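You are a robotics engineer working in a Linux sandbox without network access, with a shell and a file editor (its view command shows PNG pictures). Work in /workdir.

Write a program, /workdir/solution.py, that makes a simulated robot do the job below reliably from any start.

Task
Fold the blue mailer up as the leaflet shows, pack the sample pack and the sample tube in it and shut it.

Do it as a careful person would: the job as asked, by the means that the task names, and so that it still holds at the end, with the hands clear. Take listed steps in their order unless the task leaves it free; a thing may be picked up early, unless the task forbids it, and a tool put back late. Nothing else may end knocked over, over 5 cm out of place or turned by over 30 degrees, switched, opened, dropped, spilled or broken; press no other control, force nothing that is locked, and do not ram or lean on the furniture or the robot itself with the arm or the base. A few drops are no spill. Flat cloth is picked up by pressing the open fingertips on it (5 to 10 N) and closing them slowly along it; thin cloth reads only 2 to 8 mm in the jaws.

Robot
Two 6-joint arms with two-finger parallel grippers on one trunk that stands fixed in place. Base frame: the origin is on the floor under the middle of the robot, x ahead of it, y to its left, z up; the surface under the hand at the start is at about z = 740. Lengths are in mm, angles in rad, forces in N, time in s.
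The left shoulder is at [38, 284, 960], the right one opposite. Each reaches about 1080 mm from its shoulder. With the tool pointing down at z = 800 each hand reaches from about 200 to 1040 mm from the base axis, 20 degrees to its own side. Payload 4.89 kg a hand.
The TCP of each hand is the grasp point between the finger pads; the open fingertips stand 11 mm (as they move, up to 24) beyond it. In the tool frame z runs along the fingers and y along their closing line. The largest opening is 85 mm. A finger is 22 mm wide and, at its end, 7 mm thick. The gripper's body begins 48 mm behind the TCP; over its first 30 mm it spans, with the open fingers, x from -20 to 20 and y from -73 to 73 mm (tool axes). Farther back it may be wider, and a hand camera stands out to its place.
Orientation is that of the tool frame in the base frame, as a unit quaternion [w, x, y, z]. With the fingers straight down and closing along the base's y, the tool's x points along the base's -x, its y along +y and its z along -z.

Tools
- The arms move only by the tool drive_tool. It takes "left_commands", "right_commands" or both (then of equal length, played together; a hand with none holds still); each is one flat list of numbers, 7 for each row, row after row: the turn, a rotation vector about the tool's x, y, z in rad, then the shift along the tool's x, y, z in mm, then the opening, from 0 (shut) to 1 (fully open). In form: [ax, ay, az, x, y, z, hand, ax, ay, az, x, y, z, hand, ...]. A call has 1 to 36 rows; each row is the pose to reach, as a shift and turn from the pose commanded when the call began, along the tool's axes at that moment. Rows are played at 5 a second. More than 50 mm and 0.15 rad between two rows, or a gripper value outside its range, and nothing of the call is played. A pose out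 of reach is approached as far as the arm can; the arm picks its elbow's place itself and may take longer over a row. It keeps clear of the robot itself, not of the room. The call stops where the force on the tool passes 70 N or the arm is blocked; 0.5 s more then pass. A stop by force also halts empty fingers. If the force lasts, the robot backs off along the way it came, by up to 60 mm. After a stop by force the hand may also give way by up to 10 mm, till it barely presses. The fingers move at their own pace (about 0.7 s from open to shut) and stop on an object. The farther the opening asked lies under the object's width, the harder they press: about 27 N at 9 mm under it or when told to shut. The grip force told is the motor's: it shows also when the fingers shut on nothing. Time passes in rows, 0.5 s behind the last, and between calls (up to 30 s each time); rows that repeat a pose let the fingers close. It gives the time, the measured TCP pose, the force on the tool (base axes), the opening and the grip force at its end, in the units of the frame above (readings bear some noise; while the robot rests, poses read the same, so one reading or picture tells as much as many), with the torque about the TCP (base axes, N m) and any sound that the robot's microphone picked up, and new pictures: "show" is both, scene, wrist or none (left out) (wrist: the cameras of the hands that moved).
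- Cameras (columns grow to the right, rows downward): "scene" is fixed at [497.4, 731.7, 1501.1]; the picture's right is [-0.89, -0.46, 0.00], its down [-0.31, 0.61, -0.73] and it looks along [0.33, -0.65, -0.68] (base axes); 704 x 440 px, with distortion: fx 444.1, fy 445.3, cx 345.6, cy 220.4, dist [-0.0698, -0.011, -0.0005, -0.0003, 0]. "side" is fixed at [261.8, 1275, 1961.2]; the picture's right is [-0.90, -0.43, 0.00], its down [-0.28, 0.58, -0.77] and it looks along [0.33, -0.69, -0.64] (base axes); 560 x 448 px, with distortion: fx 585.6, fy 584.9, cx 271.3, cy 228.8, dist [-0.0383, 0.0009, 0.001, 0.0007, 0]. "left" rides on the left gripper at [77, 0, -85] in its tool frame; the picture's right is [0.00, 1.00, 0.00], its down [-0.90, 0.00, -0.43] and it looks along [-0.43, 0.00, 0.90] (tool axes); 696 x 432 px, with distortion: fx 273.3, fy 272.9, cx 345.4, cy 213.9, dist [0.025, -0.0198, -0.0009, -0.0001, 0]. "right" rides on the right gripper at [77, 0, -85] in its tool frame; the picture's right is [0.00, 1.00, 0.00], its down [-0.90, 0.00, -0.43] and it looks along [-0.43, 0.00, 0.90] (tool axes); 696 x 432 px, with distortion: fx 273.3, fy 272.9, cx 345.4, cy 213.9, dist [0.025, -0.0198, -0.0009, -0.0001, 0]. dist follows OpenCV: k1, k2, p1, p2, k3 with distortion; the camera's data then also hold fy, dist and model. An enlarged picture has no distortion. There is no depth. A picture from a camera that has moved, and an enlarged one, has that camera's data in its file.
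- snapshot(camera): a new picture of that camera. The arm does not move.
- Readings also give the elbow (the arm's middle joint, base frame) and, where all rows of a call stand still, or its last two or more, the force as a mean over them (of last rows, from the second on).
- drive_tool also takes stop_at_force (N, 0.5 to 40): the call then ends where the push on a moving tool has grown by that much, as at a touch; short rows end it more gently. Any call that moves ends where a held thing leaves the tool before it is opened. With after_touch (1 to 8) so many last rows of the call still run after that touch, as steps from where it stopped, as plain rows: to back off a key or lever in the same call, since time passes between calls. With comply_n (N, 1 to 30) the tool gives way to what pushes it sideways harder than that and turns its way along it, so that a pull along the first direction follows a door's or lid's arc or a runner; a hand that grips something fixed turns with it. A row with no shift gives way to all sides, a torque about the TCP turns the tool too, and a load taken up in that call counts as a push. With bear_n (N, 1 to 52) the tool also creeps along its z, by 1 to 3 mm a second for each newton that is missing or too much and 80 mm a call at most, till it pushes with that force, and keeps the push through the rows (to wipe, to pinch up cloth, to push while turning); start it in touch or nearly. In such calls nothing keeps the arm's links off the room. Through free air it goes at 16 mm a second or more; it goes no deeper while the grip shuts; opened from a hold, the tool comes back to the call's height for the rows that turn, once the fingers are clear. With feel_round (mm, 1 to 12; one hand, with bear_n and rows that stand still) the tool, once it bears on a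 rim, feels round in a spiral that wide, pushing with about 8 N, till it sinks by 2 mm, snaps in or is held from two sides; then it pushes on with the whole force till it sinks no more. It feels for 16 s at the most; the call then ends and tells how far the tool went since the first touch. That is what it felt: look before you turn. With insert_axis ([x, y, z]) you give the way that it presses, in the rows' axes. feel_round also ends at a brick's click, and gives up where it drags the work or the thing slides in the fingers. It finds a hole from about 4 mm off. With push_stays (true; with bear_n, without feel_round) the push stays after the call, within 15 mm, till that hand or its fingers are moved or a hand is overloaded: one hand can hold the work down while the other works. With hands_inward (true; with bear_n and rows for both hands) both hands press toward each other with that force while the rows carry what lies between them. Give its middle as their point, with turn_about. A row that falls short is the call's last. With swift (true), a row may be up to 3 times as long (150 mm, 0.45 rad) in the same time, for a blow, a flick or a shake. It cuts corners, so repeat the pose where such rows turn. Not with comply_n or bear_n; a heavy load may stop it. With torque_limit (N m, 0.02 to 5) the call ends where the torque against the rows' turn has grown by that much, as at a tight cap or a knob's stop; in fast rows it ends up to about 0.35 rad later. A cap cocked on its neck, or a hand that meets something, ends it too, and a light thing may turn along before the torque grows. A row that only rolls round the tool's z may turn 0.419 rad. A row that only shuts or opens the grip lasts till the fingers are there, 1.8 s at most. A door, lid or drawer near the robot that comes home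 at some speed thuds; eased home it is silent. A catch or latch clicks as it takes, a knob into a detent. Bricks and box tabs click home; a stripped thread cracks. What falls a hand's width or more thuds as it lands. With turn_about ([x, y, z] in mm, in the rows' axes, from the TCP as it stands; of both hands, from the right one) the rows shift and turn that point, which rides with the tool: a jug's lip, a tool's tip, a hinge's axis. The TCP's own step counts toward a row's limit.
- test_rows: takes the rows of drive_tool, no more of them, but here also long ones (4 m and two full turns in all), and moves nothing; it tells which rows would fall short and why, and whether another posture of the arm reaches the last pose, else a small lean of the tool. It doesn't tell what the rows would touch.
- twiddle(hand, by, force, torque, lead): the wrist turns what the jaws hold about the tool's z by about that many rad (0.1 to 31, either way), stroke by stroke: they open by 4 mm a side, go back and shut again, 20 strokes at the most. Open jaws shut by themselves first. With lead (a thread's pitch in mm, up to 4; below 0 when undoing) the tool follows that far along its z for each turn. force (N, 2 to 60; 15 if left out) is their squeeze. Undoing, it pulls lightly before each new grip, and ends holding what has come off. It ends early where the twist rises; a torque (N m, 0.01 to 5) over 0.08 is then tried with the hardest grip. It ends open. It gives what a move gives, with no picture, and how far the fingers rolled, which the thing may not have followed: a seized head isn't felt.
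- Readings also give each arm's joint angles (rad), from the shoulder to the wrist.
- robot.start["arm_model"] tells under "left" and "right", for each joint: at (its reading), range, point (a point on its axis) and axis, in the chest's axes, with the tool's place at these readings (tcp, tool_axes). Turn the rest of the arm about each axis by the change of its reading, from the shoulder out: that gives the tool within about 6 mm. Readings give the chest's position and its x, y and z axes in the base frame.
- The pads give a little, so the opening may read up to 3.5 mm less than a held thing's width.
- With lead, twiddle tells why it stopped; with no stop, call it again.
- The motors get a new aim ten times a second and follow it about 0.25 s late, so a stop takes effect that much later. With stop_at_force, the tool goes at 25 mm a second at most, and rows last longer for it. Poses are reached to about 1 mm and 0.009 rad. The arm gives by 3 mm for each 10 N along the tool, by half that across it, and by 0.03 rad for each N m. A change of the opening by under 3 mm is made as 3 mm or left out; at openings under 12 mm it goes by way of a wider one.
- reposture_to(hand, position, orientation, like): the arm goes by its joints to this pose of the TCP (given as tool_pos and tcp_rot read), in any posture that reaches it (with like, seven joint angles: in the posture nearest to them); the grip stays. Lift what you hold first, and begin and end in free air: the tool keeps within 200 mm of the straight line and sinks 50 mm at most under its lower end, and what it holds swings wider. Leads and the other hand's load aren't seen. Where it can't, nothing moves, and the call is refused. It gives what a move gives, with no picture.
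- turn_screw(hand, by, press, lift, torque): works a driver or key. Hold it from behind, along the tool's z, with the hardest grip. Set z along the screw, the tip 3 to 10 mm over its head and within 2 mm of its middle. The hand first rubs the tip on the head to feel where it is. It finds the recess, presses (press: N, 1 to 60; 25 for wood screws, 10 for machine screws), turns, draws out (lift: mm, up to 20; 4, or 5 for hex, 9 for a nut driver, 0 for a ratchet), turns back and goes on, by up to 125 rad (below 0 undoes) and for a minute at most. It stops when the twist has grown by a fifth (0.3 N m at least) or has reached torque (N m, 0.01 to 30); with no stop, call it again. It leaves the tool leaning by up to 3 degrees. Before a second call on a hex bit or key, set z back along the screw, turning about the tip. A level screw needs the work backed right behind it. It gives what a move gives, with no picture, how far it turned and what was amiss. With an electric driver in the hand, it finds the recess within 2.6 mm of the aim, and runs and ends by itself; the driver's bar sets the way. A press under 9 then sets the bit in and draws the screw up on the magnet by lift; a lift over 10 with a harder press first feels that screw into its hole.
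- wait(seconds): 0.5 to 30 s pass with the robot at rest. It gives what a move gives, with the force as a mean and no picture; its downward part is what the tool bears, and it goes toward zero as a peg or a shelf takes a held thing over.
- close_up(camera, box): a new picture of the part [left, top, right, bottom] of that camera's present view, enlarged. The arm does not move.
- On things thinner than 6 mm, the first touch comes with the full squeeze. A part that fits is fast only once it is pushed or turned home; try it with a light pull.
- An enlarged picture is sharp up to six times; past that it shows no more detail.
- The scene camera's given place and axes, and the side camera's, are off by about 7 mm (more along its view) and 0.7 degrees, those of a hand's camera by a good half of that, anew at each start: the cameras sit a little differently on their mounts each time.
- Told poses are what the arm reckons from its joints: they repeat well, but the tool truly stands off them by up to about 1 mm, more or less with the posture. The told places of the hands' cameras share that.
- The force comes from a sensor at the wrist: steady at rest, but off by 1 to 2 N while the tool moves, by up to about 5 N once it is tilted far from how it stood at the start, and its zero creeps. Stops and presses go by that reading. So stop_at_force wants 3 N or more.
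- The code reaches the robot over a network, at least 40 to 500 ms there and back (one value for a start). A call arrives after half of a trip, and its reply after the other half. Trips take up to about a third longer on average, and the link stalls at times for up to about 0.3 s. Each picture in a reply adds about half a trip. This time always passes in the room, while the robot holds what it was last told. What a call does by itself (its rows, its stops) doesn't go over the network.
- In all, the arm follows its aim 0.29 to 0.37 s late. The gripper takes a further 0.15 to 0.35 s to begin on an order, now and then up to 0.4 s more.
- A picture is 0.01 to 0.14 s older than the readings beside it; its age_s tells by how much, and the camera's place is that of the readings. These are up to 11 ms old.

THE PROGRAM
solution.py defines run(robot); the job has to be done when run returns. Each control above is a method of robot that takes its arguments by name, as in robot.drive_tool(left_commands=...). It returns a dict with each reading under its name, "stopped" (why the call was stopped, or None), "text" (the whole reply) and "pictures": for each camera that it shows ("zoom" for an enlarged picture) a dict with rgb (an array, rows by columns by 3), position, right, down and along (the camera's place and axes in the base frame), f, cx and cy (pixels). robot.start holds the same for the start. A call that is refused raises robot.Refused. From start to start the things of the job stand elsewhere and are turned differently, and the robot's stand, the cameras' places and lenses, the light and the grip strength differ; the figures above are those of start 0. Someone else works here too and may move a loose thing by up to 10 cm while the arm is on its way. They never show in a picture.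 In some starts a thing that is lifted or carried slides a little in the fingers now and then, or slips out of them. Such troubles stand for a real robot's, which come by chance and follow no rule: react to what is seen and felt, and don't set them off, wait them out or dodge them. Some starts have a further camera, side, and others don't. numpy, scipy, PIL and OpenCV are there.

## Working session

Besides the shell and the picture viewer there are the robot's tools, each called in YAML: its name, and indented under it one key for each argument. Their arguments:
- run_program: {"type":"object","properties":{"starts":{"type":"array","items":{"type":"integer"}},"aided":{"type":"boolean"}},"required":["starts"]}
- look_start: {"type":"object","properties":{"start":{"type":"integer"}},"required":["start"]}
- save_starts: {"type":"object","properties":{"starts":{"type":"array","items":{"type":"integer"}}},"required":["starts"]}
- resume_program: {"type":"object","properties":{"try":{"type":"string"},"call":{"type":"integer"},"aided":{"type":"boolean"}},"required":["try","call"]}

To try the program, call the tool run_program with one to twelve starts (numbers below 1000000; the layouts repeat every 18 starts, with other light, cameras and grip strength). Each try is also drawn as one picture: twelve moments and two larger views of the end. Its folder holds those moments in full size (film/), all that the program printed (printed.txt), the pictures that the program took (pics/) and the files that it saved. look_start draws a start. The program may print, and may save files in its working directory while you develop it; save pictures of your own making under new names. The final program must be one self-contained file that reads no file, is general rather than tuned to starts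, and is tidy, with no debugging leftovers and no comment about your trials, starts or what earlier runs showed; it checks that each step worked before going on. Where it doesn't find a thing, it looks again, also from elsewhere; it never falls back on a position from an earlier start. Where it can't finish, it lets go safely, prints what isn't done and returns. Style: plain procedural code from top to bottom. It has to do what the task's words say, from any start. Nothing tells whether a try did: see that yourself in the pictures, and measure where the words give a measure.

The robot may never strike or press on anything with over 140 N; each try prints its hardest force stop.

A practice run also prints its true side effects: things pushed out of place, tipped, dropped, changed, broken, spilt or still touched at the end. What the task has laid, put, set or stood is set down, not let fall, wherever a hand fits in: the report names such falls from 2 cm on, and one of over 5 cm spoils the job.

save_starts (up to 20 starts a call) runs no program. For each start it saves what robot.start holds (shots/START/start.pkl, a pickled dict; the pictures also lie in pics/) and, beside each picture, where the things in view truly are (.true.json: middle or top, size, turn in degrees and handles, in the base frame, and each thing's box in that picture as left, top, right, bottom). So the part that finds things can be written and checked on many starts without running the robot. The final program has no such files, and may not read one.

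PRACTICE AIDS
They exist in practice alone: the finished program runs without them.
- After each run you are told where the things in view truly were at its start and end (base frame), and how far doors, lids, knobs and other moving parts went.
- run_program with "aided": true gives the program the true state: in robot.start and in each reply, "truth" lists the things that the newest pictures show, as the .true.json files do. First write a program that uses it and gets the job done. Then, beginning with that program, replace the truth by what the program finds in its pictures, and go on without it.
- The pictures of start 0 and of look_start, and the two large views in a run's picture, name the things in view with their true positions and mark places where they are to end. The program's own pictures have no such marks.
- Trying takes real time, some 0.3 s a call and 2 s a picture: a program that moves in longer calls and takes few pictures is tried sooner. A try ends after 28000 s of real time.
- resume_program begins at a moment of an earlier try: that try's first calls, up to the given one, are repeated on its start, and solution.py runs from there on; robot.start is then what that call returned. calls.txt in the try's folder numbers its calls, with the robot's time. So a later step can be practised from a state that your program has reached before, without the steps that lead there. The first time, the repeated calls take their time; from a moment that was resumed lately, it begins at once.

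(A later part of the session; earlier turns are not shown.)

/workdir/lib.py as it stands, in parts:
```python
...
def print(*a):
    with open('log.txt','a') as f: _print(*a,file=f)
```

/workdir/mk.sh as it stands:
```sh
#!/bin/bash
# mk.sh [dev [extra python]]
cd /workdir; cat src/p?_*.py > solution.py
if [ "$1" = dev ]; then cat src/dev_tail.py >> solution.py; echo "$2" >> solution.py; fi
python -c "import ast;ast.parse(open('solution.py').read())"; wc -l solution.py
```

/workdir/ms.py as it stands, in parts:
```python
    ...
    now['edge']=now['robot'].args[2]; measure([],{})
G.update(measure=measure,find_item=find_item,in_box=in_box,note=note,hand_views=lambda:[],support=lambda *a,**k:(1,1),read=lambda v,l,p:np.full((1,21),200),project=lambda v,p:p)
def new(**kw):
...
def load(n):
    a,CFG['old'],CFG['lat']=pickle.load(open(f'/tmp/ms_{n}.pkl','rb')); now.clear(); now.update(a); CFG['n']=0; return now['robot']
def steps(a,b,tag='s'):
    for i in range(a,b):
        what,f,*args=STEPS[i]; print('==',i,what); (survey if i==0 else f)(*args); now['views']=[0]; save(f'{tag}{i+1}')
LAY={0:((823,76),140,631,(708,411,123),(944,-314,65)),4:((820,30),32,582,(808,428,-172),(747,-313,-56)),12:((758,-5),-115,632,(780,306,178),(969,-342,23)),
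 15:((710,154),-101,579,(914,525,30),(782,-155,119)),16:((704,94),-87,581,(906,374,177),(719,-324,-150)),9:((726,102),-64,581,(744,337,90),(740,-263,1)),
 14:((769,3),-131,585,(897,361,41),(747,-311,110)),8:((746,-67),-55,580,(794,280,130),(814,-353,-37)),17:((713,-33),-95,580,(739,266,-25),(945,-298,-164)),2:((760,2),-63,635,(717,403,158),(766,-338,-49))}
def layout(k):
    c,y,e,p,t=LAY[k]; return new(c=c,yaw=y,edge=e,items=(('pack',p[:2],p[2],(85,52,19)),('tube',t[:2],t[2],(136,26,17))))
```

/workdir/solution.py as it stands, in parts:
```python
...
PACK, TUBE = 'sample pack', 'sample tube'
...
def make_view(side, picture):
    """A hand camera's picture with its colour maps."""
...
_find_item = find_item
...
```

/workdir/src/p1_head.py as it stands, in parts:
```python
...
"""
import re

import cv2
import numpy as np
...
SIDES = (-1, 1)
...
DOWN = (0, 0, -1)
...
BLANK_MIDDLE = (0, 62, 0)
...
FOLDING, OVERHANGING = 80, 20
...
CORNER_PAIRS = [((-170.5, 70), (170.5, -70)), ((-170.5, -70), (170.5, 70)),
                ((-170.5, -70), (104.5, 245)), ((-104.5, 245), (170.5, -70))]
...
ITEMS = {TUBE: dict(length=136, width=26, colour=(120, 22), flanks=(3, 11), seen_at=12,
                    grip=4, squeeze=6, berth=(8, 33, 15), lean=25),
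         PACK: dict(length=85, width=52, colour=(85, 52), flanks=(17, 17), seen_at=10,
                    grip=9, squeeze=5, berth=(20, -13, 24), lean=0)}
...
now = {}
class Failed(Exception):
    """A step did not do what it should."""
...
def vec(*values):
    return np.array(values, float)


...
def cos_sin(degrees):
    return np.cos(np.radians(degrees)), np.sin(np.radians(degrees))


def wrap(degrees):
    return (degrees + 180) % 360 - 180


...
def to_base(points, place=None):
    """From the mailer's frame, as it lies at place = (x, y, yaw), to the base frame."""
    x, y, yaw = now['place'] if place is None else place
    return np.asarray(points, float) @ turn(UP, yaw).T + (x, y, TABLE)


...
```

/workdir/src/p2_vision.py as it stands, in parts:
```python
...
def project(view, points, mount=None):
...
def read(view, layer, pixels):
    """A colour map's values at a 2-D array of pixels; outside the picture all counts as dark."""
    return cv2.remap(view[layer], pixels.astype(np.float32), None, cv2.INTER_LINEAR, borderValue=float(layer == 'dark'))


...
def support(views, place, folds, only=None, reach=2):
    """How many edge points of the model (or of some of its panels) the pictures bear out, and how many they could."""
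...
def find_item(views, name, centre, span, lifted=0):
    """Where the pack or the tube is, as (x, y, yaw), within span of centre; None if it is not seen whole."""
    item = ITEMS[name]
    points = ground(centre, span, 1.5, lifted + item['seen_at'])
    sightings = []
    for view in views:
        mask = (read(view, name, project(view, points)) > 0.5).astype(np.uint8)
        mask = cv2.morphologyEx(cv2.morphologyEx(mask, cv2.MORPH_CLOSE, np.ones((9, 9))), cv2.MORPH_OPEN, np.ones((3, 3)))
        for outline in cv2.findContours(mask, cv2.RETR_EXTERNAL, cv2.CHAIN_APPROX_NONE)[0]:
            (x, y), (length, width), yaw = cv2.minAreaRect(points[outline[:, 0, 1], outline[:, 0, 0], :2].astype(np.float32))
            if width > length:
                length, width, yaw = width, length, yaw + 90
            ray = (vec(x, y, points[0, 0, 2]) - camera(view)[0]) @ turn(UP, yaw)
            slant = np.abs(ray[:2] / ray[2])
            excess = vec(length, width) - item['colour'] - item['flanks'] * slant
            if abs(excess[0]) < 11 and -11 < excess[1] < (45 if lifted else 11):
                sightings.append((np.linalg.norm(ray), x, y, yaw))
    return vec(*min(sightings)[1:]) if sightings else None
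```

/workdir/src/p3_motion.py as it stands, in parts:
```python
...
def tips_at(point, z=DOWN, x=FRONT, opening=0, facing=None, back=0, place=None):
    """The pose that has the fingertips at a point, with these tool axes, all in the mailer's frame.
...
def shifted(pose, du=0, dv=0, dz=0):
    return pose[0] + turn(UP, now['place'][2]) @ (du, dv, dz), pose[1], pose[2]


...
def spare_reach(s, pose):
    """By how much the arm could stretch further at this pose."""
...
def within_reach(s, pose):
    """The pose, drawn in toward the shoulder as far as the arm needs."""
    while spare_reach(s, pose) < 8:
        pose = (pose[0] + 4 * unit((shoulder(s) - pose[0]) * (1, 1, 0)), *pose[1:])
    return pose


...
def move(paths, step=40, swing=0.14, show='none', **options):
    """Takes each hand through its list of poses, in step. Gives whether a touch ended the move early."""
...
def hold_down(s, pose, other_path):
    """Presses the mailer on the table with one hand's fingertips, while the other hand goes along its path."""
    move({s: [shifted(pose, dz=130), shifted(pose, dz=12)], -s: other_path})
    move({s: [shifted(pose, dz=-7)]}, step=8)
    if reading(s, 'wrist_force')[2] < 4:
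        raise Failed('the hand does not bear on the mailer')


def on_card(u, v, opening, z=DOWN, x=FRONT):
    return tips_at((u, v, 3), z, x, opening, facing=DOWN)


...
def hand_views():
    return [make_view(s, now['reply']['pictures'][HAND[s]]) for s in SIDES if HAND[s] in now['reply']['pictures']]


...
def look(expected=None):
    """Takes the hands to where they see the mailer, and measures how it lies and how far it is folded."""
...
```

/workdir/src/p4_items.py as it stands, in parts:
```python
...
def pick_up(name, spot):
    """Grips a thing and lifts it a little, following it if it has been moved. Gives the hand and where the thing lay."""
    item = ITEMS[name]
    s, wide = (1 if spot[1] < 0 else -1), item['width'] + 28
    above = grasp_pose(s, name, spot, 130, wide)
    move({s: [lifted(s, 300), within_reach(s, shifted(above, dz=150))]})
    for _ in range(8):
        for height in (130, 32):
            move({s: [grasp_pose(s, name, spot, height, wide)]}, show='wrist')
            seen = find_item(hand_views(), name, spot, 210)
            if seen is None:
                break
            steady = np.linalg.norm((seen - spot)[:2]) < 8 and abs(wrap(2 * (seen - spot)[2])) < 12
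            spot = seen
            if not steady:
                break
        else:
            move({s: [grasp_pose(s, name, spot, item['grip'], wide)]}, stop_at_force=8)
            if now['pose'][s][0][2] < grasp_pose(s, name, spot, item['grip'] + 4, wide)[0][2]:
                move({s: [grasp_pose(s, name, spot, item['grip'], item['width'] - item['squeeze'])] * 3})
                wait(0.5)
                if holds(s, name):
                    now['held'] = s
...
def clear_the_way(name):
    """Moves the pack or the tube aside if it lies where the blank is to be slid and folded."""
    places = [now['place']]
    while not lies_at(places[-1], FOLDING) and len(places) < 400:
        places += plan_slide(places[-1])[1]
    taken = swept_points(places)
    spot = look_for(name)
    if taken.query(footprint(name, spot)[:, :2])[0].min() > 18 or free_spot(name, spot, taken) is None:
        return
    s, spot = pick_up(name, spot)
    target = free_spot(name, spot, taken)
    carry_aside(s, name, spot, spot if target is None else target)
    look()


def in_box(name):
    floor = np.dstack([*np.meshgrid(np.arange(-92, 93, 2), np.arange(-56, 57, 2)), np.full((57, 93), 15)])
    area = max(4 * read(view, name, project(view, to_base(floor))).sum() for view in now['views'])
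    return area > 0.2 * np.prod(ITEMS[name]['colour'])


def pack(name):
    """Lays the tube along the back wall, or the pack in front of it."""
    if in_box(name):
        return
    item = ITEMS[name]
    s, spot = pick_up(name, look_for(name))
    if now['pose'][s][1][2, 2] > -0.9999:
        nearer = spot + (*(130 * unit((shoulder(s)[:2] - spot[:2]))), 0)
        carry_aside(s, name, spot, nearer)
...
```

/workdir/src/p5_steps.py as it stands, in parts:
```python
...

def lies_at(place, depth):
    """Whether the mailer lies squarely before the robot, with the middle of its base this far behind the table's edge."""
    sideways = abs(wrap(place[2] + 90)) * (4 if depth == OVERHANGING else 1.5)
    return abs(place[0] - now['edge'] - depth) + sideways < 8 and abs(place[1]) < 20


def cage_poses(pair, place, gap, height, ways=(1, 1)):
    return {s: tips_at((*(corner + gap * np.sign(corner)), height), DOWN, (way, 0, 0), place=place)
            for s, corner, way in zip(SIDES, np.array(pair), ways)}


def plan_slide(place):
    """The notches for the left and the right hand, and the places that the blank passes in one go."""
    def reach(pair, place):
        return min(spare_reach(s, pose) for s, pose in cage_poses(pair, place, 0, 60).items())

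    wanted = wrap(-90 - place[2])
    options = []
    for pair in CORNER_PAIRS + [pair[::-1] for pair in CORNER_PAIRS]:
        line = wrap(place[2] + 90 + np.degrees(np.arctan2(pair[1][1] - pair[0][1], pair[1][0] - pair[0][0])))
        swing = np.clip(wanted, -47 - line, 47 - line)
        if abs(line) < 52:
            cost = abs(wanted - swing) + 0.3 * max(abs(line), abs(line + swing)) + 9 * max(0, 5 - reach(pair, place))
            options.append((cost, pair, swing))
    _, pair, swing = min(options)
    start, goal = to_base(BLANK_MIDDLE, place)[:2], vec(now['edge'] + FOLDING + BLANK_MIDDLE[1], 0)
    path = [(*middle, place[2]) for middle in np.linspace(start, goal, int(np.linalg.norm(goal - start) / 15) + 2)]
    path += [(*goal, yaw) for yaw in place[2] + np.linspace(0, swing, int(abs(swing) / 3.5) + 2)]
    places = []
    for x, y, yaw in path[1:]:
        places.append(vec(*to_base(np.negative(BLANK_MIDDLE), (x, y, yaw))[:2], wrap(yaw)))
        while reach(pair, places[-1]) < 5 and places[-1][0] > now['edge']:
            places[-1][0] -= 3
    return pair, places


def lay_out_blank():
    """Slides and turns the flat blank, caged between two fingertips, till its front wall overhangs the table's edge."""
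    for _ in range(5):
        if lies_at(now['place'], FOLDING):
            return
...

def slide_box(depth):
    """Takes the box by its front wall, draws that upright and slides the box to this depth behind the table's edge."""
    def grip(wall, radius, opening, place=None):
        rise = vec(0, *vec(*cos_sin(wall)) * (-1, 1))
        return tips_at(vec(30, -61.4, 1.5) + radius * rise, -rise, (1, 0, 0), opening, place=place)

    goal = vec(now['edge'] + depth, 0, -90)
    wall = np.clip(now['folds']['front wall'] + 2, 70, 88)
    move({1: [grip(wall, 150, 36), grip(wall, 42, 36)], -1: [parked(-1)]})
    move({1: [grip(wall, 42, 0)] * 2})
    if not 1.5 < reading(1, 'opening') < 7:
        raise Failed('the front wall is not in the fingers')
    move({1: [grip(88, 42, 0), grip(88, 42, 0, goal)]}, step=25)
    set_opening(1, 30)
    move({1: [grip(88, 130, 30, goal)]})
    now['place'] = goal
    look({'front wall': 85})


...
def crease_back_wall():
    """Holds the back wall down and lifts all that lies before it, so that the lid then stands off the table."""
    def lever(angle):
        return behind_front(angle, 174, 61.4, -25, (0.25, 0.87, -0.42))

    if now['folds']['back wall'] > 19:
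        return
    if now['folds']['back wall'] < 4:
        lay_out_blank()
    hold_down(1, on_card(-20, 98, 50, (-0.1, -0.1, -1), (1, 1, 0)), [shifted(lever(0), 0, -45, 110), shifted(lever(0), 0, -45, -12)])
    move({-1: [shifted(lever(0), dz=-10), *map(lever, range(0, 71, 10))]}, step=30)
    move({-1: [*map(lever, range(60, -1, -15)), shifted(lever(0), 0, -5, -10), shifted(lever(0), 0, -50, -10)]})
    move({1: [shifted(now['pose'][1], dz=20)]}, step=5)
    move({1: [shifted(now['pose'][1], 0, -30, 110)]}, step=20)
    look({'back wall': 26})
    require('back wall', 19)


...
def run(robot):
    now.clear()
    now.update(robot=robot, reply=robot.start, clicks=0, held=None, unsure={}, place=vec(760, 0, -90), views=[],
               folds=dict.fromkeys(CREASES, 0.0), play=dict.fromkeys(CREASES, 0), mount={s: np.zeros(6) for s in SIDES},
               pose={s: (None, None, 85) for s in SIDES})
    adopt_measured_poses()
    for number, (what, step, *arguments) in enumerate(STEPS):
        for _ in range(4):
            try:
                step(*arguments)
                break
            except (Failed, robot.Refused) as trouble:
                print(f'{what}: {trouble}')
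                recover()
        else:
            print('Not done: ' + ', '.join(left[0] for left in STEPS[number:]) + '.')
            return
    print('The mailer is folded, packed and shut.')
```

```bash
cd /workdir; grep "lay_out_blank:82[01]" runs/028_start0/log.txt | cut -c1-150; for k in 9 12 15; do echo $k;  grep -B100 "== 4" runs/028_start$k/log.txt | grep "lay_out_blank:821\|MEASURE\|ITEM\|TROU\|stopped\|SUPP" | cut -c1-110; done; ls runs/028_start4/pics runs/028_start0/pics | head -50 | tr '\n' ' '
```

```text
  5 18.9 lay_out_blank:820  | l[0,0,1]w0.0 r[0,0,0]w0.0
  6 23.5 lay_out_blank:821  mailer[772, 42, 742, 178, 0] | l[0,0,0]w0.0 r[-1,2,6]w0.0
  10 34.0 lay_out_blank:820  | l[0,0,0]w0.0 r[0,-1,-1]w0.0
  11 36.0 lay_out_blank:821  mailer[773, 56, 741, -178, 0] | l[0,0,0]w0.0 r[2,1,5]w0.0
  15 46.6 lay_out_blank:820  | l[0,0,0]w0.0 r[-1,0,0]w0.0
  16 48.4 lay_out_blank:821  mailer[766, 61, 742, -175, 0] | l[-1,0,0]w0.0 r[0,0,0]w0.0
  20 59.4 lay_out_blank:820  | l[-1,-1,2]w0.0 r[0,0,0]w0.0
  21 66.0 lay_out_blank:821  mailer[680, 4, 742, -93, 0] | l[0,1,0]w0.0 r[0,0,0]w0.0
  25 78.2 lay_out_blank:820  | l[0,0,0]w0.0 r[0,1,0]w0.0
  26 81.0 lay_out_blank:821  mailer[685, 4, 742, -93, 0] | l[-15,-41,9]w0.8 r[0,0,0]w0.0
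  31 93.8 lay_out_blank:820  | l[-4,-9,3]w0.0 r[0,0,0]w0.0
  32 95.6 lay_out_blank:821  | l[-18,-40,8]w3.6 r[0,0,0]w0.0
  36 105.6 lay_out_blank:820  | l[0,0,0]w0.0 r[1,1,0]w0.0
  37 107.5 lay_out_blank:821  mailer[704, 1, 742, -92, 0] | l[-1,0,0]w0.0 r[1,1,-1]w0.0
  41 117.4 lay_out_blank:820  | l[0,0,0]w0.0 r[0,1,0]w0.0
  42 118.8 lay_out_blank:821  mailer[706, 1, 742, -92, 0] | l[0,1,0]w0.0 r[0,1,0]w0.0
9
SUPPORT 5 (np.int64(451), np.int64(486))
ITEM sample tube [741.0, -263.0, 1.0] ([740.0, -263.0, 748.0], 1.0)
ITEM sample tube [741.0, -262.0, 1.0] ([740.0, -263.0, 748.0], 1.0)
ITEM sample tube [741.0, -262.0, 1.0] ([740.0, -263.0, 748.0], 1.0)
  12 27.6 set_down:666  tube[749, -320, 749, 1, 0] | l[-1,-1,-2]w85.3 r[0,0,2]w26.0 stopped in row 6 (right ha
MEASURE True [724.4, 102.9, -63.8] ([726.0, 102.0], -64.0) (np.int64(495), np.int64(509))  err [[-0.1, 0.1, -0
ITEM sample pack [745.0, 336.0, 90.0] ([744.0, 337.0, 749.0], 90.0)
ITEM sample pack [743.0, 334.0, 90.0] ([744.0, 337.0, 749.0], 90.0)
ITEM sample pack [744.0, 333.0, 90.0] ([744.0, 337.0, 749.0], 90.0)
  24 49.1 set_down:666  pack[831, 424, 750, 90, 0] | l[0,-1,1]w51.2 r[0,-1,0]w85.3 stopped in row 6 (left hand
MEASURE True [724.7, 102.2, -63.8] ([726.0, 102.0], -64.0) (np.int64(498), np.int64(509))  err [[0.3, 0.4, 0.5
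SUPPORT 14 (np.int64(139), np.int64(148))
  30 65.2 lay_out_blank:821  mailer[667, 0, 742, -88, 0] | l[0,-1,0]w0.0 r[1,1,1]w0.0
MEASURE True [665.4, 0.4, -88.1] ([667.0, 0.0], -88.0) (np.int64(469), np.int64(480))  err [[-0.1, 0.7, -0.1],
12
SUPPORT 5 (np.int64(469), np.int64(506))
ITEM sample tube [973.0, -340.0, 22.0] ([969.0, -342.0, 748.0], 23.0)
ITEM sample pack [782.0, 307.0, 178.0] ([780.0, 306.0, 749.0], 178.0)
SUPPORT 14 (np.int64(163), np.int64(170))
  6 22.2 lay_out_blank:821  mailer[726, -6, 742, -99, 0] | l[-2,1,3]w0.0 r[1,-3,6]w0.0
MEASURE True [726.1, -6.4, -98.5] ([726.0, -6.0], -99.0) (np.int64(478), np.int64(491))  err [[-0.6, 0.2, 0.4]
SUPPORT 14 (np.int64(161), np.int64(170))
  11 34.8 lay_out_blank:821  mailer[719, 0, 742, -92, 0] | l[-1,0,0]w0.0 r[1,0,0]w0.0
MEASURE True [719.6, -0.5, -91.7] ([719.0, 0.0], -92.0) (np.int64(468), np.int64(480))  err [[-0.6, 0.4, 0.5],
SUPPORT 14 (np.int64(161), np.int64(167))
  16 46.8 lay_out_blank:821  mailer[717, 0, 742, -92, 0] | l[0,0,0]w0.0 r[0,0,0]w0.0
MEASURE True [717.5, -1.2, -91.6] ([717.0, 0.0], -92.0) (np.int64(466), np.int64(479))  err [[-0.5, 0.1, 0.6],
15
SUPPORT 5 (np.int64(473), np.int64(487))
ITEM sample tube [779.0, -156.0, 119.0] ([782.0, -155.0, 748.0], 119.0)
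ITEM sample tube [780.0, -154.0, 119.0] ([782.0, -155.0, 748.0], 119.0)
ITEM sample tube [780.0, -154.0, 119.0] ([782.0, -155.0, 748.0], 119.0)
  12 28.4 set_down:666  tube[851, -301, 749, 119, 0] | l[-1,0,0]w85.1 r[0,1,0]w26.0 stopped in row 7 (right ha
MEASURE True [709.0, 154.6, -101.3] ([710.0, 154.0], -101.0) (np.int64(458), np.int64(468))  err [[0.6, 0.4, -
ITEM sample pack [915.0, 527.0, 31.0] ([914.0, 525.0, 749.0], 30.0)
SUPPORT 14 (np.int64(140), np.int64(148))
  18 45.1 lay_out_blank:821  mailer[684, 35, 742, -86, 0] | l[-3,2,6]w0.0 r[1,-3,7]w0.0
MEASURE True [681.5, 36.0, -86.0] ([683.0, 36.0], -86.0) (np.int64(486), np.int64(496))  err [[0.5, 1.0, -0.1]
SUPPORT 14 (np.int64(143), np.int64(151))
  23 57.0 lay_out_blank:821  mailer[666, 0, 742, -88, 0] | l[-1,0,0]w0.0 r[0,0,0]w0.0
MEASURE True [665.1, 0.6, -88.0] ([666.0, 0.0], -88.0) (np.int64(464), np.int64(473))  err [[-0.0, 0.5, 0.3], 
SUPPORT 14 (np.int64(140), np.int64(145))
  28 67.7 lay_out_blank:821  mailer[664, 0, 742, -88, 0] | l[-1,0,-1]w0.0 r[0,0,0]w0.0
MEASURE True [662.4, 0.4, -87.9] ([664.0, 0.0], -88.0) (np.int64(463), np.int64(472))  err [[0.3, 0.5, 0.1], [
runs/028_start0/pics: 000_left.json 000_left.png 000_right.json 000_right.png 000_scene.json 000_scene.png 000_side.json 000_side.png 001_left.json 001_left.png 001_right.json 001_right.png 002_left.json 002_left.png 002_right.json 002_right.png 004_left.json 004_left.png 004_right.json 004_right.png 005_left.json 005_left.png 005_right.json 005_right.png 011_left.json 011_left.png 011_right.json 011_right.png 012_left.json 012_left.png 012_right.json 012_right.png 018_left.json 018_left.png 018_right.json 018_right.png 019_left.json 019_left.png 019_right.json 019_right.png 025_left.json 025_left.png 025_right.json 025_right.png 026_left.json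 026_left.png 026_right.json 026_right.png 032_left.json 
```

```bash
cd /workdir; ls runs/028_start4/pics/*.png | tr '\n' ' '; python - <<'E'
import sys,json,cv2,glob,numpy as np
sys.path.insert(0,'/workdir')
from solution import *
f=sorted(glob.glob('runs/028_start4/pics/*_right.png'))[4]; print(f)
j=json.load(open(f[:-3]+'json')); print(j.keys())
im=cv2.imread(f); v=make_view(1,dict(rgb=im[...,::-1]))
cv2.imwrite('/tmp/f.png',cv2.resize(np.hstack([im,np.dstack([v[TUBE]*255]*3).astype(np.uint8)]),None,fx=.7,fy=.7))
E
```

```text
runs/028_start4/pics/000_left.png runs/028_start4/pics/000_right.png runs/028_start4/pics/000_scene.png runs/028_start4/pics/000_side.png runs/028_start4/pics/001_left.png runs/028_start4/pics/001_right.png runs/028_start4/pics/002_left.png runs/028_start4/pics/002_right.png runs/028_start4/pics/004_left.png runs/028_start4/pics/004_right.png runs/028_start4/pics/007_right.png runs/028_start4/pics/012_left.png runs/028_start4/pics/012_right.png runs/028_start4/pics/015_right.png runs/028_start4/pics/020_left.png runs/028_start4/pics/020_right.png runs/028_start4/pics/007_right.png
dict_keys(['position', 'right', 'down', 'along', 'f', 'cx', 'cy', 'fy', 'dist', 'model', 'age_s'])
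```

View /tmp/f.png

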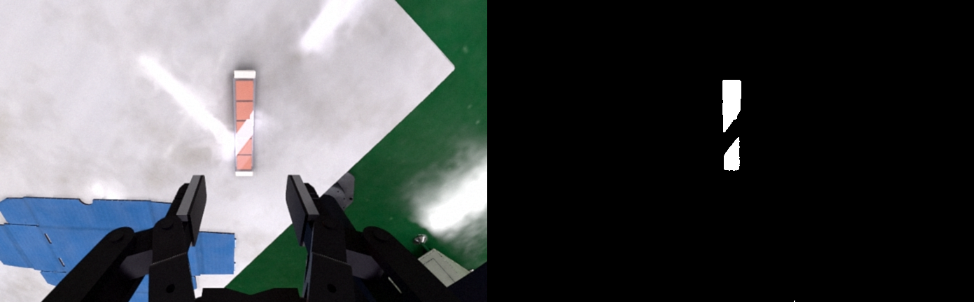

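```bash
cd /workdir; python - <<'E'
p='src/p2_vision.py'; t=open(p).read()
old=t[t.index("        for outline in cv2.findContours("):t.index("            if width > length:")]
new='''        patches = sorted(cv2.findContours(mask, cv2.RETR_EXTERNAL, cv2.CHAIN_APPROX_NONE)[0], key=len)[-6:]
        # Glare may cut the colour in two, so pairs of patches are tried as well.
        for first, second in combinations_with_replacement(patches, 2):
            columns, rows = np.concatenate([first, second])[:, 0].T
            (x, y), (length, width), yaw = cv2.minAreaRect(points[rows, columns, :2].astype(np.float32))
            area = cv2.contourArea(first) + (0 if second is first else cv2.contourArea(second))
'''
t=t.replace(old,new)
t=t.replace('''            if abs(excess[0]) < 11 and -11 < excess[1] < (45 if lifted else 11):
                sightings.append((np.linalg.norm(ray), x, y, yaw))
    return vec(*min(sightings)[1:]) if sightings else None
''','''            if abs(excess[0]) < 11 and -11 < excess[1] < (45 if lifted else 11) and 1.5 ** 2 * area > 0.4 * length * width:
                sightings.append((np.linalg.norm(ray) + 20 * np.abs(excess).sum() * (second is not first), x, y, yaw))
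    return vec(*min(sightings)[1:]) if sightings else None


def coloured_share(views, name, place, half_length, half_width, height):
    """The share of a level rectangle about a place that shows the colour of the pack or the tube."""
    u, v = np.meshgrid(np.linspace(-half_length, half_length, 60), np.linspace(-half_width, half_width, 40))
    points = to_base(np.dstack([u, v, np.full(u.shape, height)]), place)
    return max(read(view, name, project(view, points)).mean() for view in views)
''')
open(p,'w').write(t)
p='src/p1_head.py'; t=open(p).read()
t=t.replace("import re\n","import re\nfrom itertools import combinations_with_replacement\n")
open(p,'w').write(t)
p='src/p4_items.py'; t=open(p).read()
t=t.replace('''            seen = find_item(hand_views(), name, spot, 210)
            if seen is None:
                break
''','''            seen = find_item(hand_views(), name, spot, 210)
            if seen is None and coloured_share(hand_views(), name, spot, *vec(*item['colour']) / 2, 17) > 0.5:
                seen = spot
            if seen is None:
                break
''')
old=t[t.index("def in_box(name):"):t.index("def pack(name):")]
t=t.replace(old,'''def in_box(name):
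    return coloured_share(now['views'], name, now['place'], 92, 56, 15) * 184 * 112 > 0.2 * np.prod(ITEMS[name]['colour'])


''')
open(p,'w').write(t)

p='src/p5_steps.py'; t=open(p).read()
old=t[t.index("def lies_at(place, depth):"):t.index("def slide_box(depth):")]
new='''def lies_at(place, depth):
    """Whether the mailer lies squarely before the robot, with the middle of its base this far behind the table's edge."""
    per_degree, allowed = (4, 8) if depth == OVERHANGING else (1.5, 12)
    return abs(place[0] - now['edge'] - depth) + per_degree * abs(wrap(place[2] + 90)) < allowed and abs(place[1]) < 20


def in_notch(corner, place, gap, height, way=1):
    return tips_at((*(corner + gap * np.sign(corner)), height), DOWN, (way, 0, 0), place=place)


def plan_slide(place):
    """The notches for the left and the right hand, and the places that the blank passes in one go."""
    def reach(pair, place):
        return min(spare_reach(s, in_notch(corner, place, 5, 40)) for s, corner in zip(SIDES, pair))

    wanted = wrap(-90 - place[2])
    options = []
    for pair in CORNER_PAIRS + [pair[::-1] for pair in CORNER_PAIRS]:
        line = wrap(place[2] + 90 + np.degrees(np.arctan2(pair[1][1] - pair[0][1], pair[1][0] - pair[0][0])))
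        swing = np.clip(wanted, -47 - line, 47 - line)
        if abs(line) < 52:
            cost = min(abs(wanted - swing), 25) + 0.3 * abs(wanted - swing) + 0.3 * max(abs(line), abs(line + swing))
            options.append((cost + 9 * max(0, 5 - reach(pair, place)), pair, swing))
    _, pair, swing = min(options)
    start, goal = to_base(BLANK_MIDDLE, place)[:2], vec(now['edge'] + FOLDING + BLANK_MIDDLE[1], 0)
    if abs(wanted) > 50:
        goal[0] = max(min(goal[0], 750), now['edge'] + 100)
    path = [(*middle, place[2]) for middle in np.linspace(start, goal, int(np.linalg.norm(goal - start) / 15) + 2)]
    path += [(*goal, yaw) for yaw in place[2] + np.linspace(0, swing, int(abs(swing) / 3.5) + 2)]
    places = [place]
    for x, y, yaw in path[1:]:
        following = vec(*to_base(np.negative(BLANK_MIDDLE), (x, y, yaw))[:2], wrap(yaw))
        if reach(pair, following) < min(5, reach(pair, places[-1])):
            break
        places.append(following)
    return np.array(pair), places


def cage_path(s, corner, places):
    """One hand's poses for a slide: down into its notch, along the table with the blank, and out again."""
    midway = places[0][2] + wrap(places[-1][2] - places[0][2]) / 2
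    way = 1 if vec(*cos_sin(midway)) @ (-1, -0.3 * s) > 0 else -1
    ahead = np.array([to_base((*corner, 0), place)[0] for place in places]) - now['edge']
    # The fingertip bears lightly on the table, lest it ride up on the card; but it must clear the edge to come onto it.
    heights = [1.6 if x < 2 and ahead[i:].max() > x + 3 else -1.2 for i, x in enumerate(ahead)]
    stages = ([(places[0], 10, 150), (places[0], 10, 40), (places[0], 10, 14), (places[0], 10, heights[0])]
              + [(place, 0, height) for place, height in zip(places, heights)] + [(places[-1], 0, 6), (places[-1], 5, 40)])
    poses = [in_notch(corner, *stage, way) for stage in stages]
    return [within_reach(s, poses[0]), *poses[1:]]


def lay_out_blank():
    """Slides and turns the flat blank, caged between two fingertips, till its front wall overhangs the table's edge."""
    for _ in range(6):
        if lies_at(now['place'], FOLDING):
            return
        pair, places = plan_slide(now['place'])
        paths = {s: cage_path(s, corner, places) for s, corner in zip(SIDES, pair)}
        move({s: paths[s][:3] for s in SIDES}, show='wrist')
        seen, total = support(hand_views(), now['place'], now['folds'], reach=14)
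        if seen > 0.7 * total:
            move({s: paths[s][3:5] for s in SIDES}, step=6)
            if not move({s: paths[s][5:-2] for s in SIDES}, step=16, stop_at_force=16):
                move({s: paths[s][-2:] for s in SIDES}, step=20)
                now['place'] = places[-1]
        look()
    raise Failed('the blank does not come to lie at the edge of the table')


'''
t=t.replace(old,new)
old=t[t.index("    hold_down(1, on_card(-20, 98, 50"):t.index("    look({'back wall': 26})")]
new='''    holder = on_card(-20, 98, 50, (-0.1, -0.1, -1), (1, 1, 0))
    hold_down(1, holder, [shifted(lever(0), 0, -45, 110), shifted(lever(0), 0, -45, -12)])
    move({-1: [shifted(lever(0), dz=-10), *map(lever, range(0, 71, 10))]}, step=30)
    move({-1: [*map(lever, range(60, -1, -15)), shifted(lever(0), 0, -5, -10), shifted(lever(0), -30, -70, -10)]})
    move({1: [shifted(holder, dz=20)]}, step=5)
    move({1: [shifted(holder, 20, -85, 60)]}, step=20)
    move({1: [shifted(holder, 20, -92, 1), shifted(holder, 20, -92, 1), shifted(holder, 20, -92, 30)]}, step=12)
'''
t=t.replace(old,new)
open(p,'w').write(t)
p='src/p4_items.py'; t=open(p).read()
t=t.replace('''    while not lies_at(places[-1], FOLDING) and len(places) < 400:
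        places += plan_slide(places[-1])[1]
''','''    for _ in range(4):
        places += plan_slide(places[-1])[1]
''')
open(p,'w').write(t)
E
cat > m1.py <<'E'
from ms import *
now['edge']=0
for k in LAY:
    c,y,e,_,_=LAY[k]; now['edge']=e; p=vec(*c,y); out=[]
    for i in range(6):
        if lies_at(p,FOLDING): break
        pair,pl=plan_slide(p); P={s:cage_path(s,cn,pl) for s,cn in zip(SIDES,pair)}; p=pl[-1]
        out.append((np.round(p).astype(int).tolist(),round(min(spare_reach(s,q) for s in SIDES for q in P[s])),round(min(q[0][0]-e for s in SIDES for q in P[s])),sum(q[0][2]-740-24.2>1 for s in SIDES for q in P[s][3:-2]).item()))
    print(k,out)
bad=0
for e in (580,640):
  for x in (130,190):
    for y in (-120,0,120):
      for yaw in range(-180,180,15):
        now['edge']=e; p=vec(*to_base(np.negative(BLANK_MIDDLE),(e+x+20,y,yaw))[:2],yaw); w=99
        for i in range(6):
            if lies_at(p,FOLDING): break
            pair,pl=plan_slide(p); P={s:cage_path(s,cn,pl) for s,cn in zip(SIDES,pair)}; p=pl[-1]; w=min(w,min(spare_reach(s,q) for s in SIDES for q in P[s]))
        if not lies_at(p,FOLDING) or w<0: bad+=1; print((e,x,y,yaw,round(w),i),end=' ')
print(bad)
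E
python m1.py | cut -c1-1500
```

```text
0 [([744, 62, -174], 69, -70, 0), ([688, 6, -95], 7, -1, 0), ([711, 0, -90], 157, -6, 0)]
4 [([718, -62, -6], 94, -47, 0), ([662, -2, -88], 21, 11, 0)]
12 [([712, 0, -90], 156, 5, 0)]
15 [([659, 0, -90], 109, 5, 0)]
16 [([661, 0, -90], 171, 5, 0)]
9 [([661, 0, -90], 152, 5, 0)]
14 [([665, 0, -90], 101, 5, 0)]
8 [([660, 0, -90], 158, 5, 0)]
17 [([660, 0, -90], 155, 5, 0)]
2 [([715, 0, -90], 153, 5, 0)]
(580, 190, -120, -165, -16, 1) (580, 190, -120, 0, -2, 1) (580, 190, 120, -180, -2, 1) (580, 190, 120, -15, -16, 1) (640, 130, -120, -165, -16, 2) (640, 130, -120, 0, -2, 2) (640, 130, 120, -180, -2, 2) (640, 130, 120, -15, -16, 2) (640, 190, -120, -165, -72, 2) (640, 190, -120, -150, -12, 2) (640, 190, -120, -15, -13, 2) (640, 190, -120, 0, -47, 3) (640, 190, -120, 90, -17, 3) (640, 190, -120, 105, -18, 3) (640, 190, 0, -180, -10, 3) (640, 190, 0, -165, -35, 2) (640, 190, 0, -15, -35, 2) (640, 190, 0, 0, -10, 3) (640, 190, 0, 90, -40, 3) (640, 190, 120, -180, -47, 3) (640, 190, 120, -165, -13, 2) (640, 190, 120, -30, -12, 2) (640, 190, 120, -15, -72, 2) (640, 190, 120, 75, -18, 3) (640, 190, 120, 90, -17, 4) 25
```

```bash
cd /workdir; python - <<'E'
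p='src/p5_steps.py'; t=open(p).read()
old=t[t.index("    ahead = np.array([to_base((*corner"):t.index("    poses = [in_notch(corner, *stage, way)")]
new='''    track = [(places[0], 10)] + [(place, 0) for place in places]
    ahead = np.array([in_notch(corner, *stage, 0)[0][0] for stage in track]) - now['edge']
    # The fingertip bears lightly on the table, lest it ride up on the card; but it must clear the edge to come onto it.
    heights = [1.6 if x < 2 and ahead[i:].max() > x + 3 else -1.2 for i, x in enumerate(ahead)]
    stages = ([(*track[0], height) for height in (150, 40, 14)] + [(*stage, height) for stage, height in zip(track, heights)]
              + [(places[-1], 0, 6), (places[-1], 5, 40)])
'''
t=t.replace(old,new)
open(p,'w').write(t)
p='ms.py'; t=open(p).read()
t=t.replace("G.update(measure=measure,","G.update(coloured_share=lambda *a:1,measure=measure,")
open(p,'w').write(t)
E
cat > m1.py <<'E'
from ms import *
r=layout(0); steps(0,6,'L0_')
E
python m1.py | cut -c1-300 | grep -v "^=="; ./mk.sh dev "DEV['tries']=2"; python - <<'E'
import sys,json,cv2,glob,numpy as np,time
sys.path.insert(0,'/workdir')
from solution import *
import solution
now.update(mount={s:np.zeros(6) for s in SIDES},reply={})
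def V(f,s):
    j=json.load(open(f[:-3]+'json')); return make_view(s,dict({k:np.array(x) if isinstance(x,list) else x for k,x in j.items()},rgb=cv2.imread(f)[...,::-1]))
for n in ('001','002','004','007','012'):
    v=V(f'runs/028_start4/pics/{n}_right.png',1); t=time.time(); print(solution._find_item([v],TUBE,(747,-313),640),coloured_share([v],TUBE,(747,-313,124),60,11,17),round(time.time()-t,2))
E
```

```text
1.9 look: [823, 76] 140  | 
5.7 look: [823, 76] 140  | 
25.6 look: [740, 58] -176  | Lapad-rfe:0.3 Lapad-table:19 Lbpad-rfe:1.4 Lbpad-row:8 Lbpad-table:27 Rapad-lid:4 Rapad-llw:7 Rapad-table:28 Rbpad-table:24
49.3 look: [685, 7] -96  | Lapad-lfe:3 Lapad-table:27 Lbpad-low:3 Lbpad-table:23 Rapad-lid:4 Rapad-table:23 Rbpad-lid:0.9 Rbpad-table:26 WARN{'left reach': 11.31, 'right reach': 7.05}
60.0 look: [706, 0] -91  | Lapad-low:2 Lapad-table:24 Lbpad-lfe:2 Lbpad-table:24 Rapad-table:23 Rbpad-rbe:2 Rbpad-table:24
80.4 look: [705, 0] -91 bw=27 | Laback-fw:2 Lapad-fw:2 Rapad-bw:11 Rbpad-bw:6 Rbpad-lid:6
109.9 look: [704, 0] -91 bw=80 | Lbback-tf:2 Lbpad-bw:9 Lbpad-lid:39 Lbpad-tf:2 Rapad-base:16 Rbox-lid:2 Rbpad-base:16 base-1o-lbe:243 base1o-rbe:243 lbe-low:18 rbe-row:18
1298 solution.py
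[ 743.05670166 -311.17150879  124.21570206] 0.8848474 0.1
None 0.0 0.06
None 0.0 0.04
[ 745.05639648 -314.64172363  124.21570206] 0.5915454 0.05
None 0.0 0.05
```

run_program:
  starts: [4,15]
  aided: true

```text
start 4: the program ran to its end; ended at 549 s after 193 calls; force stops 1, the hardest at 70 N; side effects: none; picture: runs/029_start4/film.png
truly, at the start (base frame, mm): blue mailer middle [820.0, 30.0, 741.0], turned 32.0 degrees; sample pack middle [808.0, 428.0, 749.0], turned -172.0 degrees; blue mailer inside top [818.0, 33.0, 743.0], turned 32.0 degrees; sample tube middle [747.0, -313.0, 748.0], turned -56.0 degrees; blue mailer tuck flap middle [676.0, 261.0, 741.0], turned to -0.0 degrees (shut 90.0, open 0.0); blue mailer lid middle [722.0, 186.0, 741.0], turned to -0.0 degrees (shut 90.0, open 0.0); blue mailer right lid wing middle [820.0, 248.0, 741.0], turned to 0.0 degrees (shut 90.0, open 0.0); blue mailer left lid wing middle [624.0, 126.0, 741.0], turned to 0.0 degrees (shut 90.0, open 0.0); blue mailer left front ear middle [761.0, -116.0, 741.0], turned to -0.0 degrees (shut 90.0, open 0.0); blue mailer back wall middle [771.0, 109.0, 741.0], turned to -0.0 degrees (shut 90.0, open 0.0); blue mailer left inner wall middle [647.0, -78.0, 741.0], turned to 0.0 degrees (shut 90.0, open 0.0); blue mailer right back ear middle [880.0, 175.0, 741.0], turned to 0.0 degrees (shut 90.0, open 0.0); blue mailer left wall top middle [676.0, -60.0, 741.0], turned to 0.0 degrees (shut 90.0, open 0.0); blue mailer left back ear middle [663.0, 40.0, 741.0], turned to 0.0 degrees (shut 90.0, open 0.0); blue mailer left outer wall middle [705.0, -42.0, 741.0], turned to 0.0 degrees (shut 90.0, open 0.0); blue mailer front wall middle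 [869.0, -49.0, 741.0], turned to 0.0 degrees (shut 90.0, open 0.0)
truly, at the end (base frame, mm): blue mailer middle [666.0, -5.0, 741.0], turned -90.0 degrees; sample pack middle [808.0, 428.0, 749.0], turned -172.0 degrees; blue mailer inside top [670.0, -5.0, 743.0], turned -90.0 degrees; sample tube middle [755.0, -381.0, 748.0], turned -57.0 degrees; blue mailer right lid wing middle [741.0, -120.0, 865.0], turned to 0.0 degrees (shut 90.0, open 0.0); blue mailer left lid wing middle [741.0, 111.0, 865.0], turned to -0.3 degrees (shut 90.0, open 0.0); blue mailer left inner wall middle [666.0, 125.0, 805.0], turned to 75.8 degrees (shut 90.0, open 0.0); blue mailer tuck flap middle [751.0, -5.0, 951.0], turned to 0.1 degrees (shut 90.0, open 0.0); blue mailer right inner wall middle [666.0, -181.0, 798.0], turned to 0.6 degrees (shut 90.0, open 0.0); blue mailer right front ear middle [627.0, -112.0, 774.0], turned to 75.3 degrees (shut 90.0, open 0.0); blue mailer left wall top middle [666.0, 149.0, 784.0], turned to 30.1 degrees (shut 90.0, open 0.0); blue mailer left front ear middle [628.0, 93.0, 774.0], turned to 94.0 degrees (shut 90.0, open 0.0); blue mailer lid middle [741.0, -5.0, 864.0], turned to 0.5 degrees (shut 90.0, open 0.0); blue mailer right wall top middle [666.0, -169.0, 766.0], turned to 48.7 degrees (shut 90.0, open 0.0); blue mailer left outer wall middle [666.0, 123.0, 761.0], turned to 38.1 degrees (shut 90.0, open 0.0); blue mailer right back ear middle [704.0, -109.0, 775.0], turned to 81.0 degrees (shut 90.0, open 0.0)
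truly, parts that move: blue mailer tuck flap turns from 90 (shut) to 0 (open) degrees: -0 at the start, -0 to 0.1 on the way, 0.1 at the end; blue mailer lid turns from 90 (shut) to 0 (open) degrees: -0 at the start, -8.8 to 2.2 on the way, 0.5 at the end; blue mailer right lid wing turns from 90 (shut) to 0 (open) degrees: 0 at the start, 0 to 0 on the way, 0 at the end; blue mailer left lid wing turns from 90 (shut) to 0 (open) degrees: 0 at the start, -0.3 to 0 on the way, -0.3 at the end; blue mailer left front ear turns from 90 (shut) to 0 (open) degrees: -0 at the start, -23.6 to 160.3 on the way, 94 at the end; blue mailer back wall turns from 90 (shut) to 0 (open) degrees: -0 at the start, -0 to 144.3 on the way, 83.2 at the end; blue mailer left inner wall turns from 90 (shut) to 0 (open) degrees: 0 at the start, -0.8 to 126.4 on the way, 75.8 at the end; blue mailer right back ear turns from 90 (shut) to 0 (open) degrees: 0 at the start, -9.4 to 157.8 on the way, 81 at the end
fold the left ears in: the left front ear stays at -3 degrees
close the left side: the left outer wall stays at 101 degrees
close the left side: the arm was stopped: stopped in row 6 (left hand): the force on the tool passed its limit at 70 N (the readings are from after the stop); the commanded pose is now the measured one
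Not done: close the left side

start 15: the program ran to its end; ended at 561 s after 240 calls; force stops 0; side effects: none; picture: runs/029_start15/film.png
truly, at the start (base frame, mm): blue mailer middle [710.0, 154.0, 741.0], turned -101.0 degrees; sample pack middle [914.0, 525.0, 749.0], turned 30.0 degrees; blue mailer inside top [714.0, 154.0, 743.0], turned -101.0 degrees; sample tube middle [782.0, -155.0, 748.0], turned 119.0 degrees; blue mailer right inner wall middle [671.0, -46.0, 741.0], turned to 0.0 degrees (shut 90.0, open 0.0); blue mailer right wall top middle [677.0, -12.0, 741.0], turned to 0.0 degrees (shut 90.0, open 0.0); blue mailer right front ear middle [596.0, 47.0, 741.0], turned to -0.0 degrees (shut 90.0, open 0.0); blue mailer right outer wall middle [684.0, 22.0, 741.0], turned to 0.0 degrees (shut 90.0, open 0.0); blue mailer left front ear middle [645.0, 297.0, 741.0], turned to -0.0 degrees (shut 90.0, open 0.0); blue mailer left inner wall middle [750.0, 355.0, 741.0], turned to 0.0 degrees (shut 90.0, open 0.0); blue mailer left wall top middle [743.0, 321.0, 741.0], turned to 0.0 degrees (shut 90.0, open 0.0); blue mailer left outer wall middle [736.0, 287.0, 741.0], turned to 0.0 degrees (shut 90.0, open 0.0); blue mailer right back ear middle [775.0, 12.0, 741.0], turned to 0.0 degrees (shut 90.0, open 0.0); blue mailer front wall middle [619.0, 172.0, 741.0], turned to 0.0 degrees (shut 90.0, open 0.0); blue mailer left back ear middle [825.0, 262.0, 741.0], turned to 0.0 degrees (shut 90.0, open 0.0); blue mailer right lid wing middle [870.0, 5.0, 741.0], turned to 0.0 degrees (shut 90.0, open 0.0)
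truly, at the end (base frame, mm): blue mailer middle [661.0, -1.0, 741.0], turned -90.0 degrees; sample pack middle [914.0, 525.0, 749.0], turned 30.0 degrees; blue mailer inside top [665.0, -1.0, 743.0], turned -90.0 degrees; sample tube middle [851.0, -302.0, 748.0], turned 119.0 degrees; blue mailer right lid wing middle [733.0, -117.0, 865.0], turned to 0.0 degrees (shut 90.0, open 0.0); blue mailer left lid wing middle [733.0, 114.0, 865.0], turned to 0.0 degrees (shut 90.0, open 0.0); blue mailer tuck flap middle [740.0, -1.0, 952.0], turned to 0.2 degrees (shut 90.0, open 0.0); blue mailer right inner wall middle [661.0, -175.0, 800.0], turned to 0.6 degrees (shut 90.0, open 0.0); blue mailer right front ear middle [623.0, -108.0, 775.0], turned to 76.7 degrees (shut 90.0, open 0.0); blue mailer left inner wall middle [661.0, 148.0, 785.0], turned to 67.7 degrees (shut 90.0, open 0.0); blue mailer left front ear middle [624.0, 99.0, 775.0], turned to 89.5 degrees (shut 90.0, open 0.0); blue mailer lid middle [733.0, -1.0, 864.0], turned to 0.2 degrees (shut 90.0, open 0.0); blue mailer right wall top middle [661.0, -165.0, 767.0], turned to 51.0 degrees (shut 90.0, open 0.0); blue mailer left wall top middle [661.0, 165.0, 758.0], turned to 47.6 degrees (shut 90.0, open 0.0); blue mailer right back ear middle [698.0, -102.0, 774.0], turned to 87.8 degrees (shut 90.0, open 0.0); blue mailer left back ear middle [698.0, 98.0, 774.0], turned to 90.6 degrees (shut 90.0, open 0.0)
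truly, parts that move: blue mailer right inner wall turns from 90 (shut) to 0 (open) degrees: 0 at the start, -0.8 to 7.1 on the way, 0.6 at the end; blue mailer right wall top turns from 90 (shut) to 0 (open) degrees: 0 at the start, 0 to 93 on the way, 51 at the end; blue mailer right front ear turns from 90 (shut) to 0 (open) degrees: -0 at the start, -20.8 to 161.9 on the way, 76.7 at the end; blue mailer right outer wall turns from 90 (shut) to 0 (open) degrees: 0 at the start, 0 to 89.4 on the way, 20.9 at the end; blue mailer left front ear turns from 90 (shut) to 0 (open) degrees: -0 at the start, -20.8 to 161.6 on the way, 89.5 at the end; blue mailer left inner wall turns from 90 (shut) to 0 (open) degrees: 0 at the start, -0.5 to 123.5 on the way, 67.7 at the end; blue mailer left wall top turns from 90 (shut) to 0 (open) degrees: 0 at the start, -3.6 to 91.9 on the way, 47.6 at the end; blue mailer left outer wall turns from 90 (shut) to 0 (open) degrees: 0 at the start, 0 to 90.4 on the way, 12 at the end
fold the left ears in: the left front ear stays at -3 degrees
close the left side: the left outer wall stays at 46 degrees
close the left side: the left outer wall stays at 12 degrees
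Not done: close the left side
```

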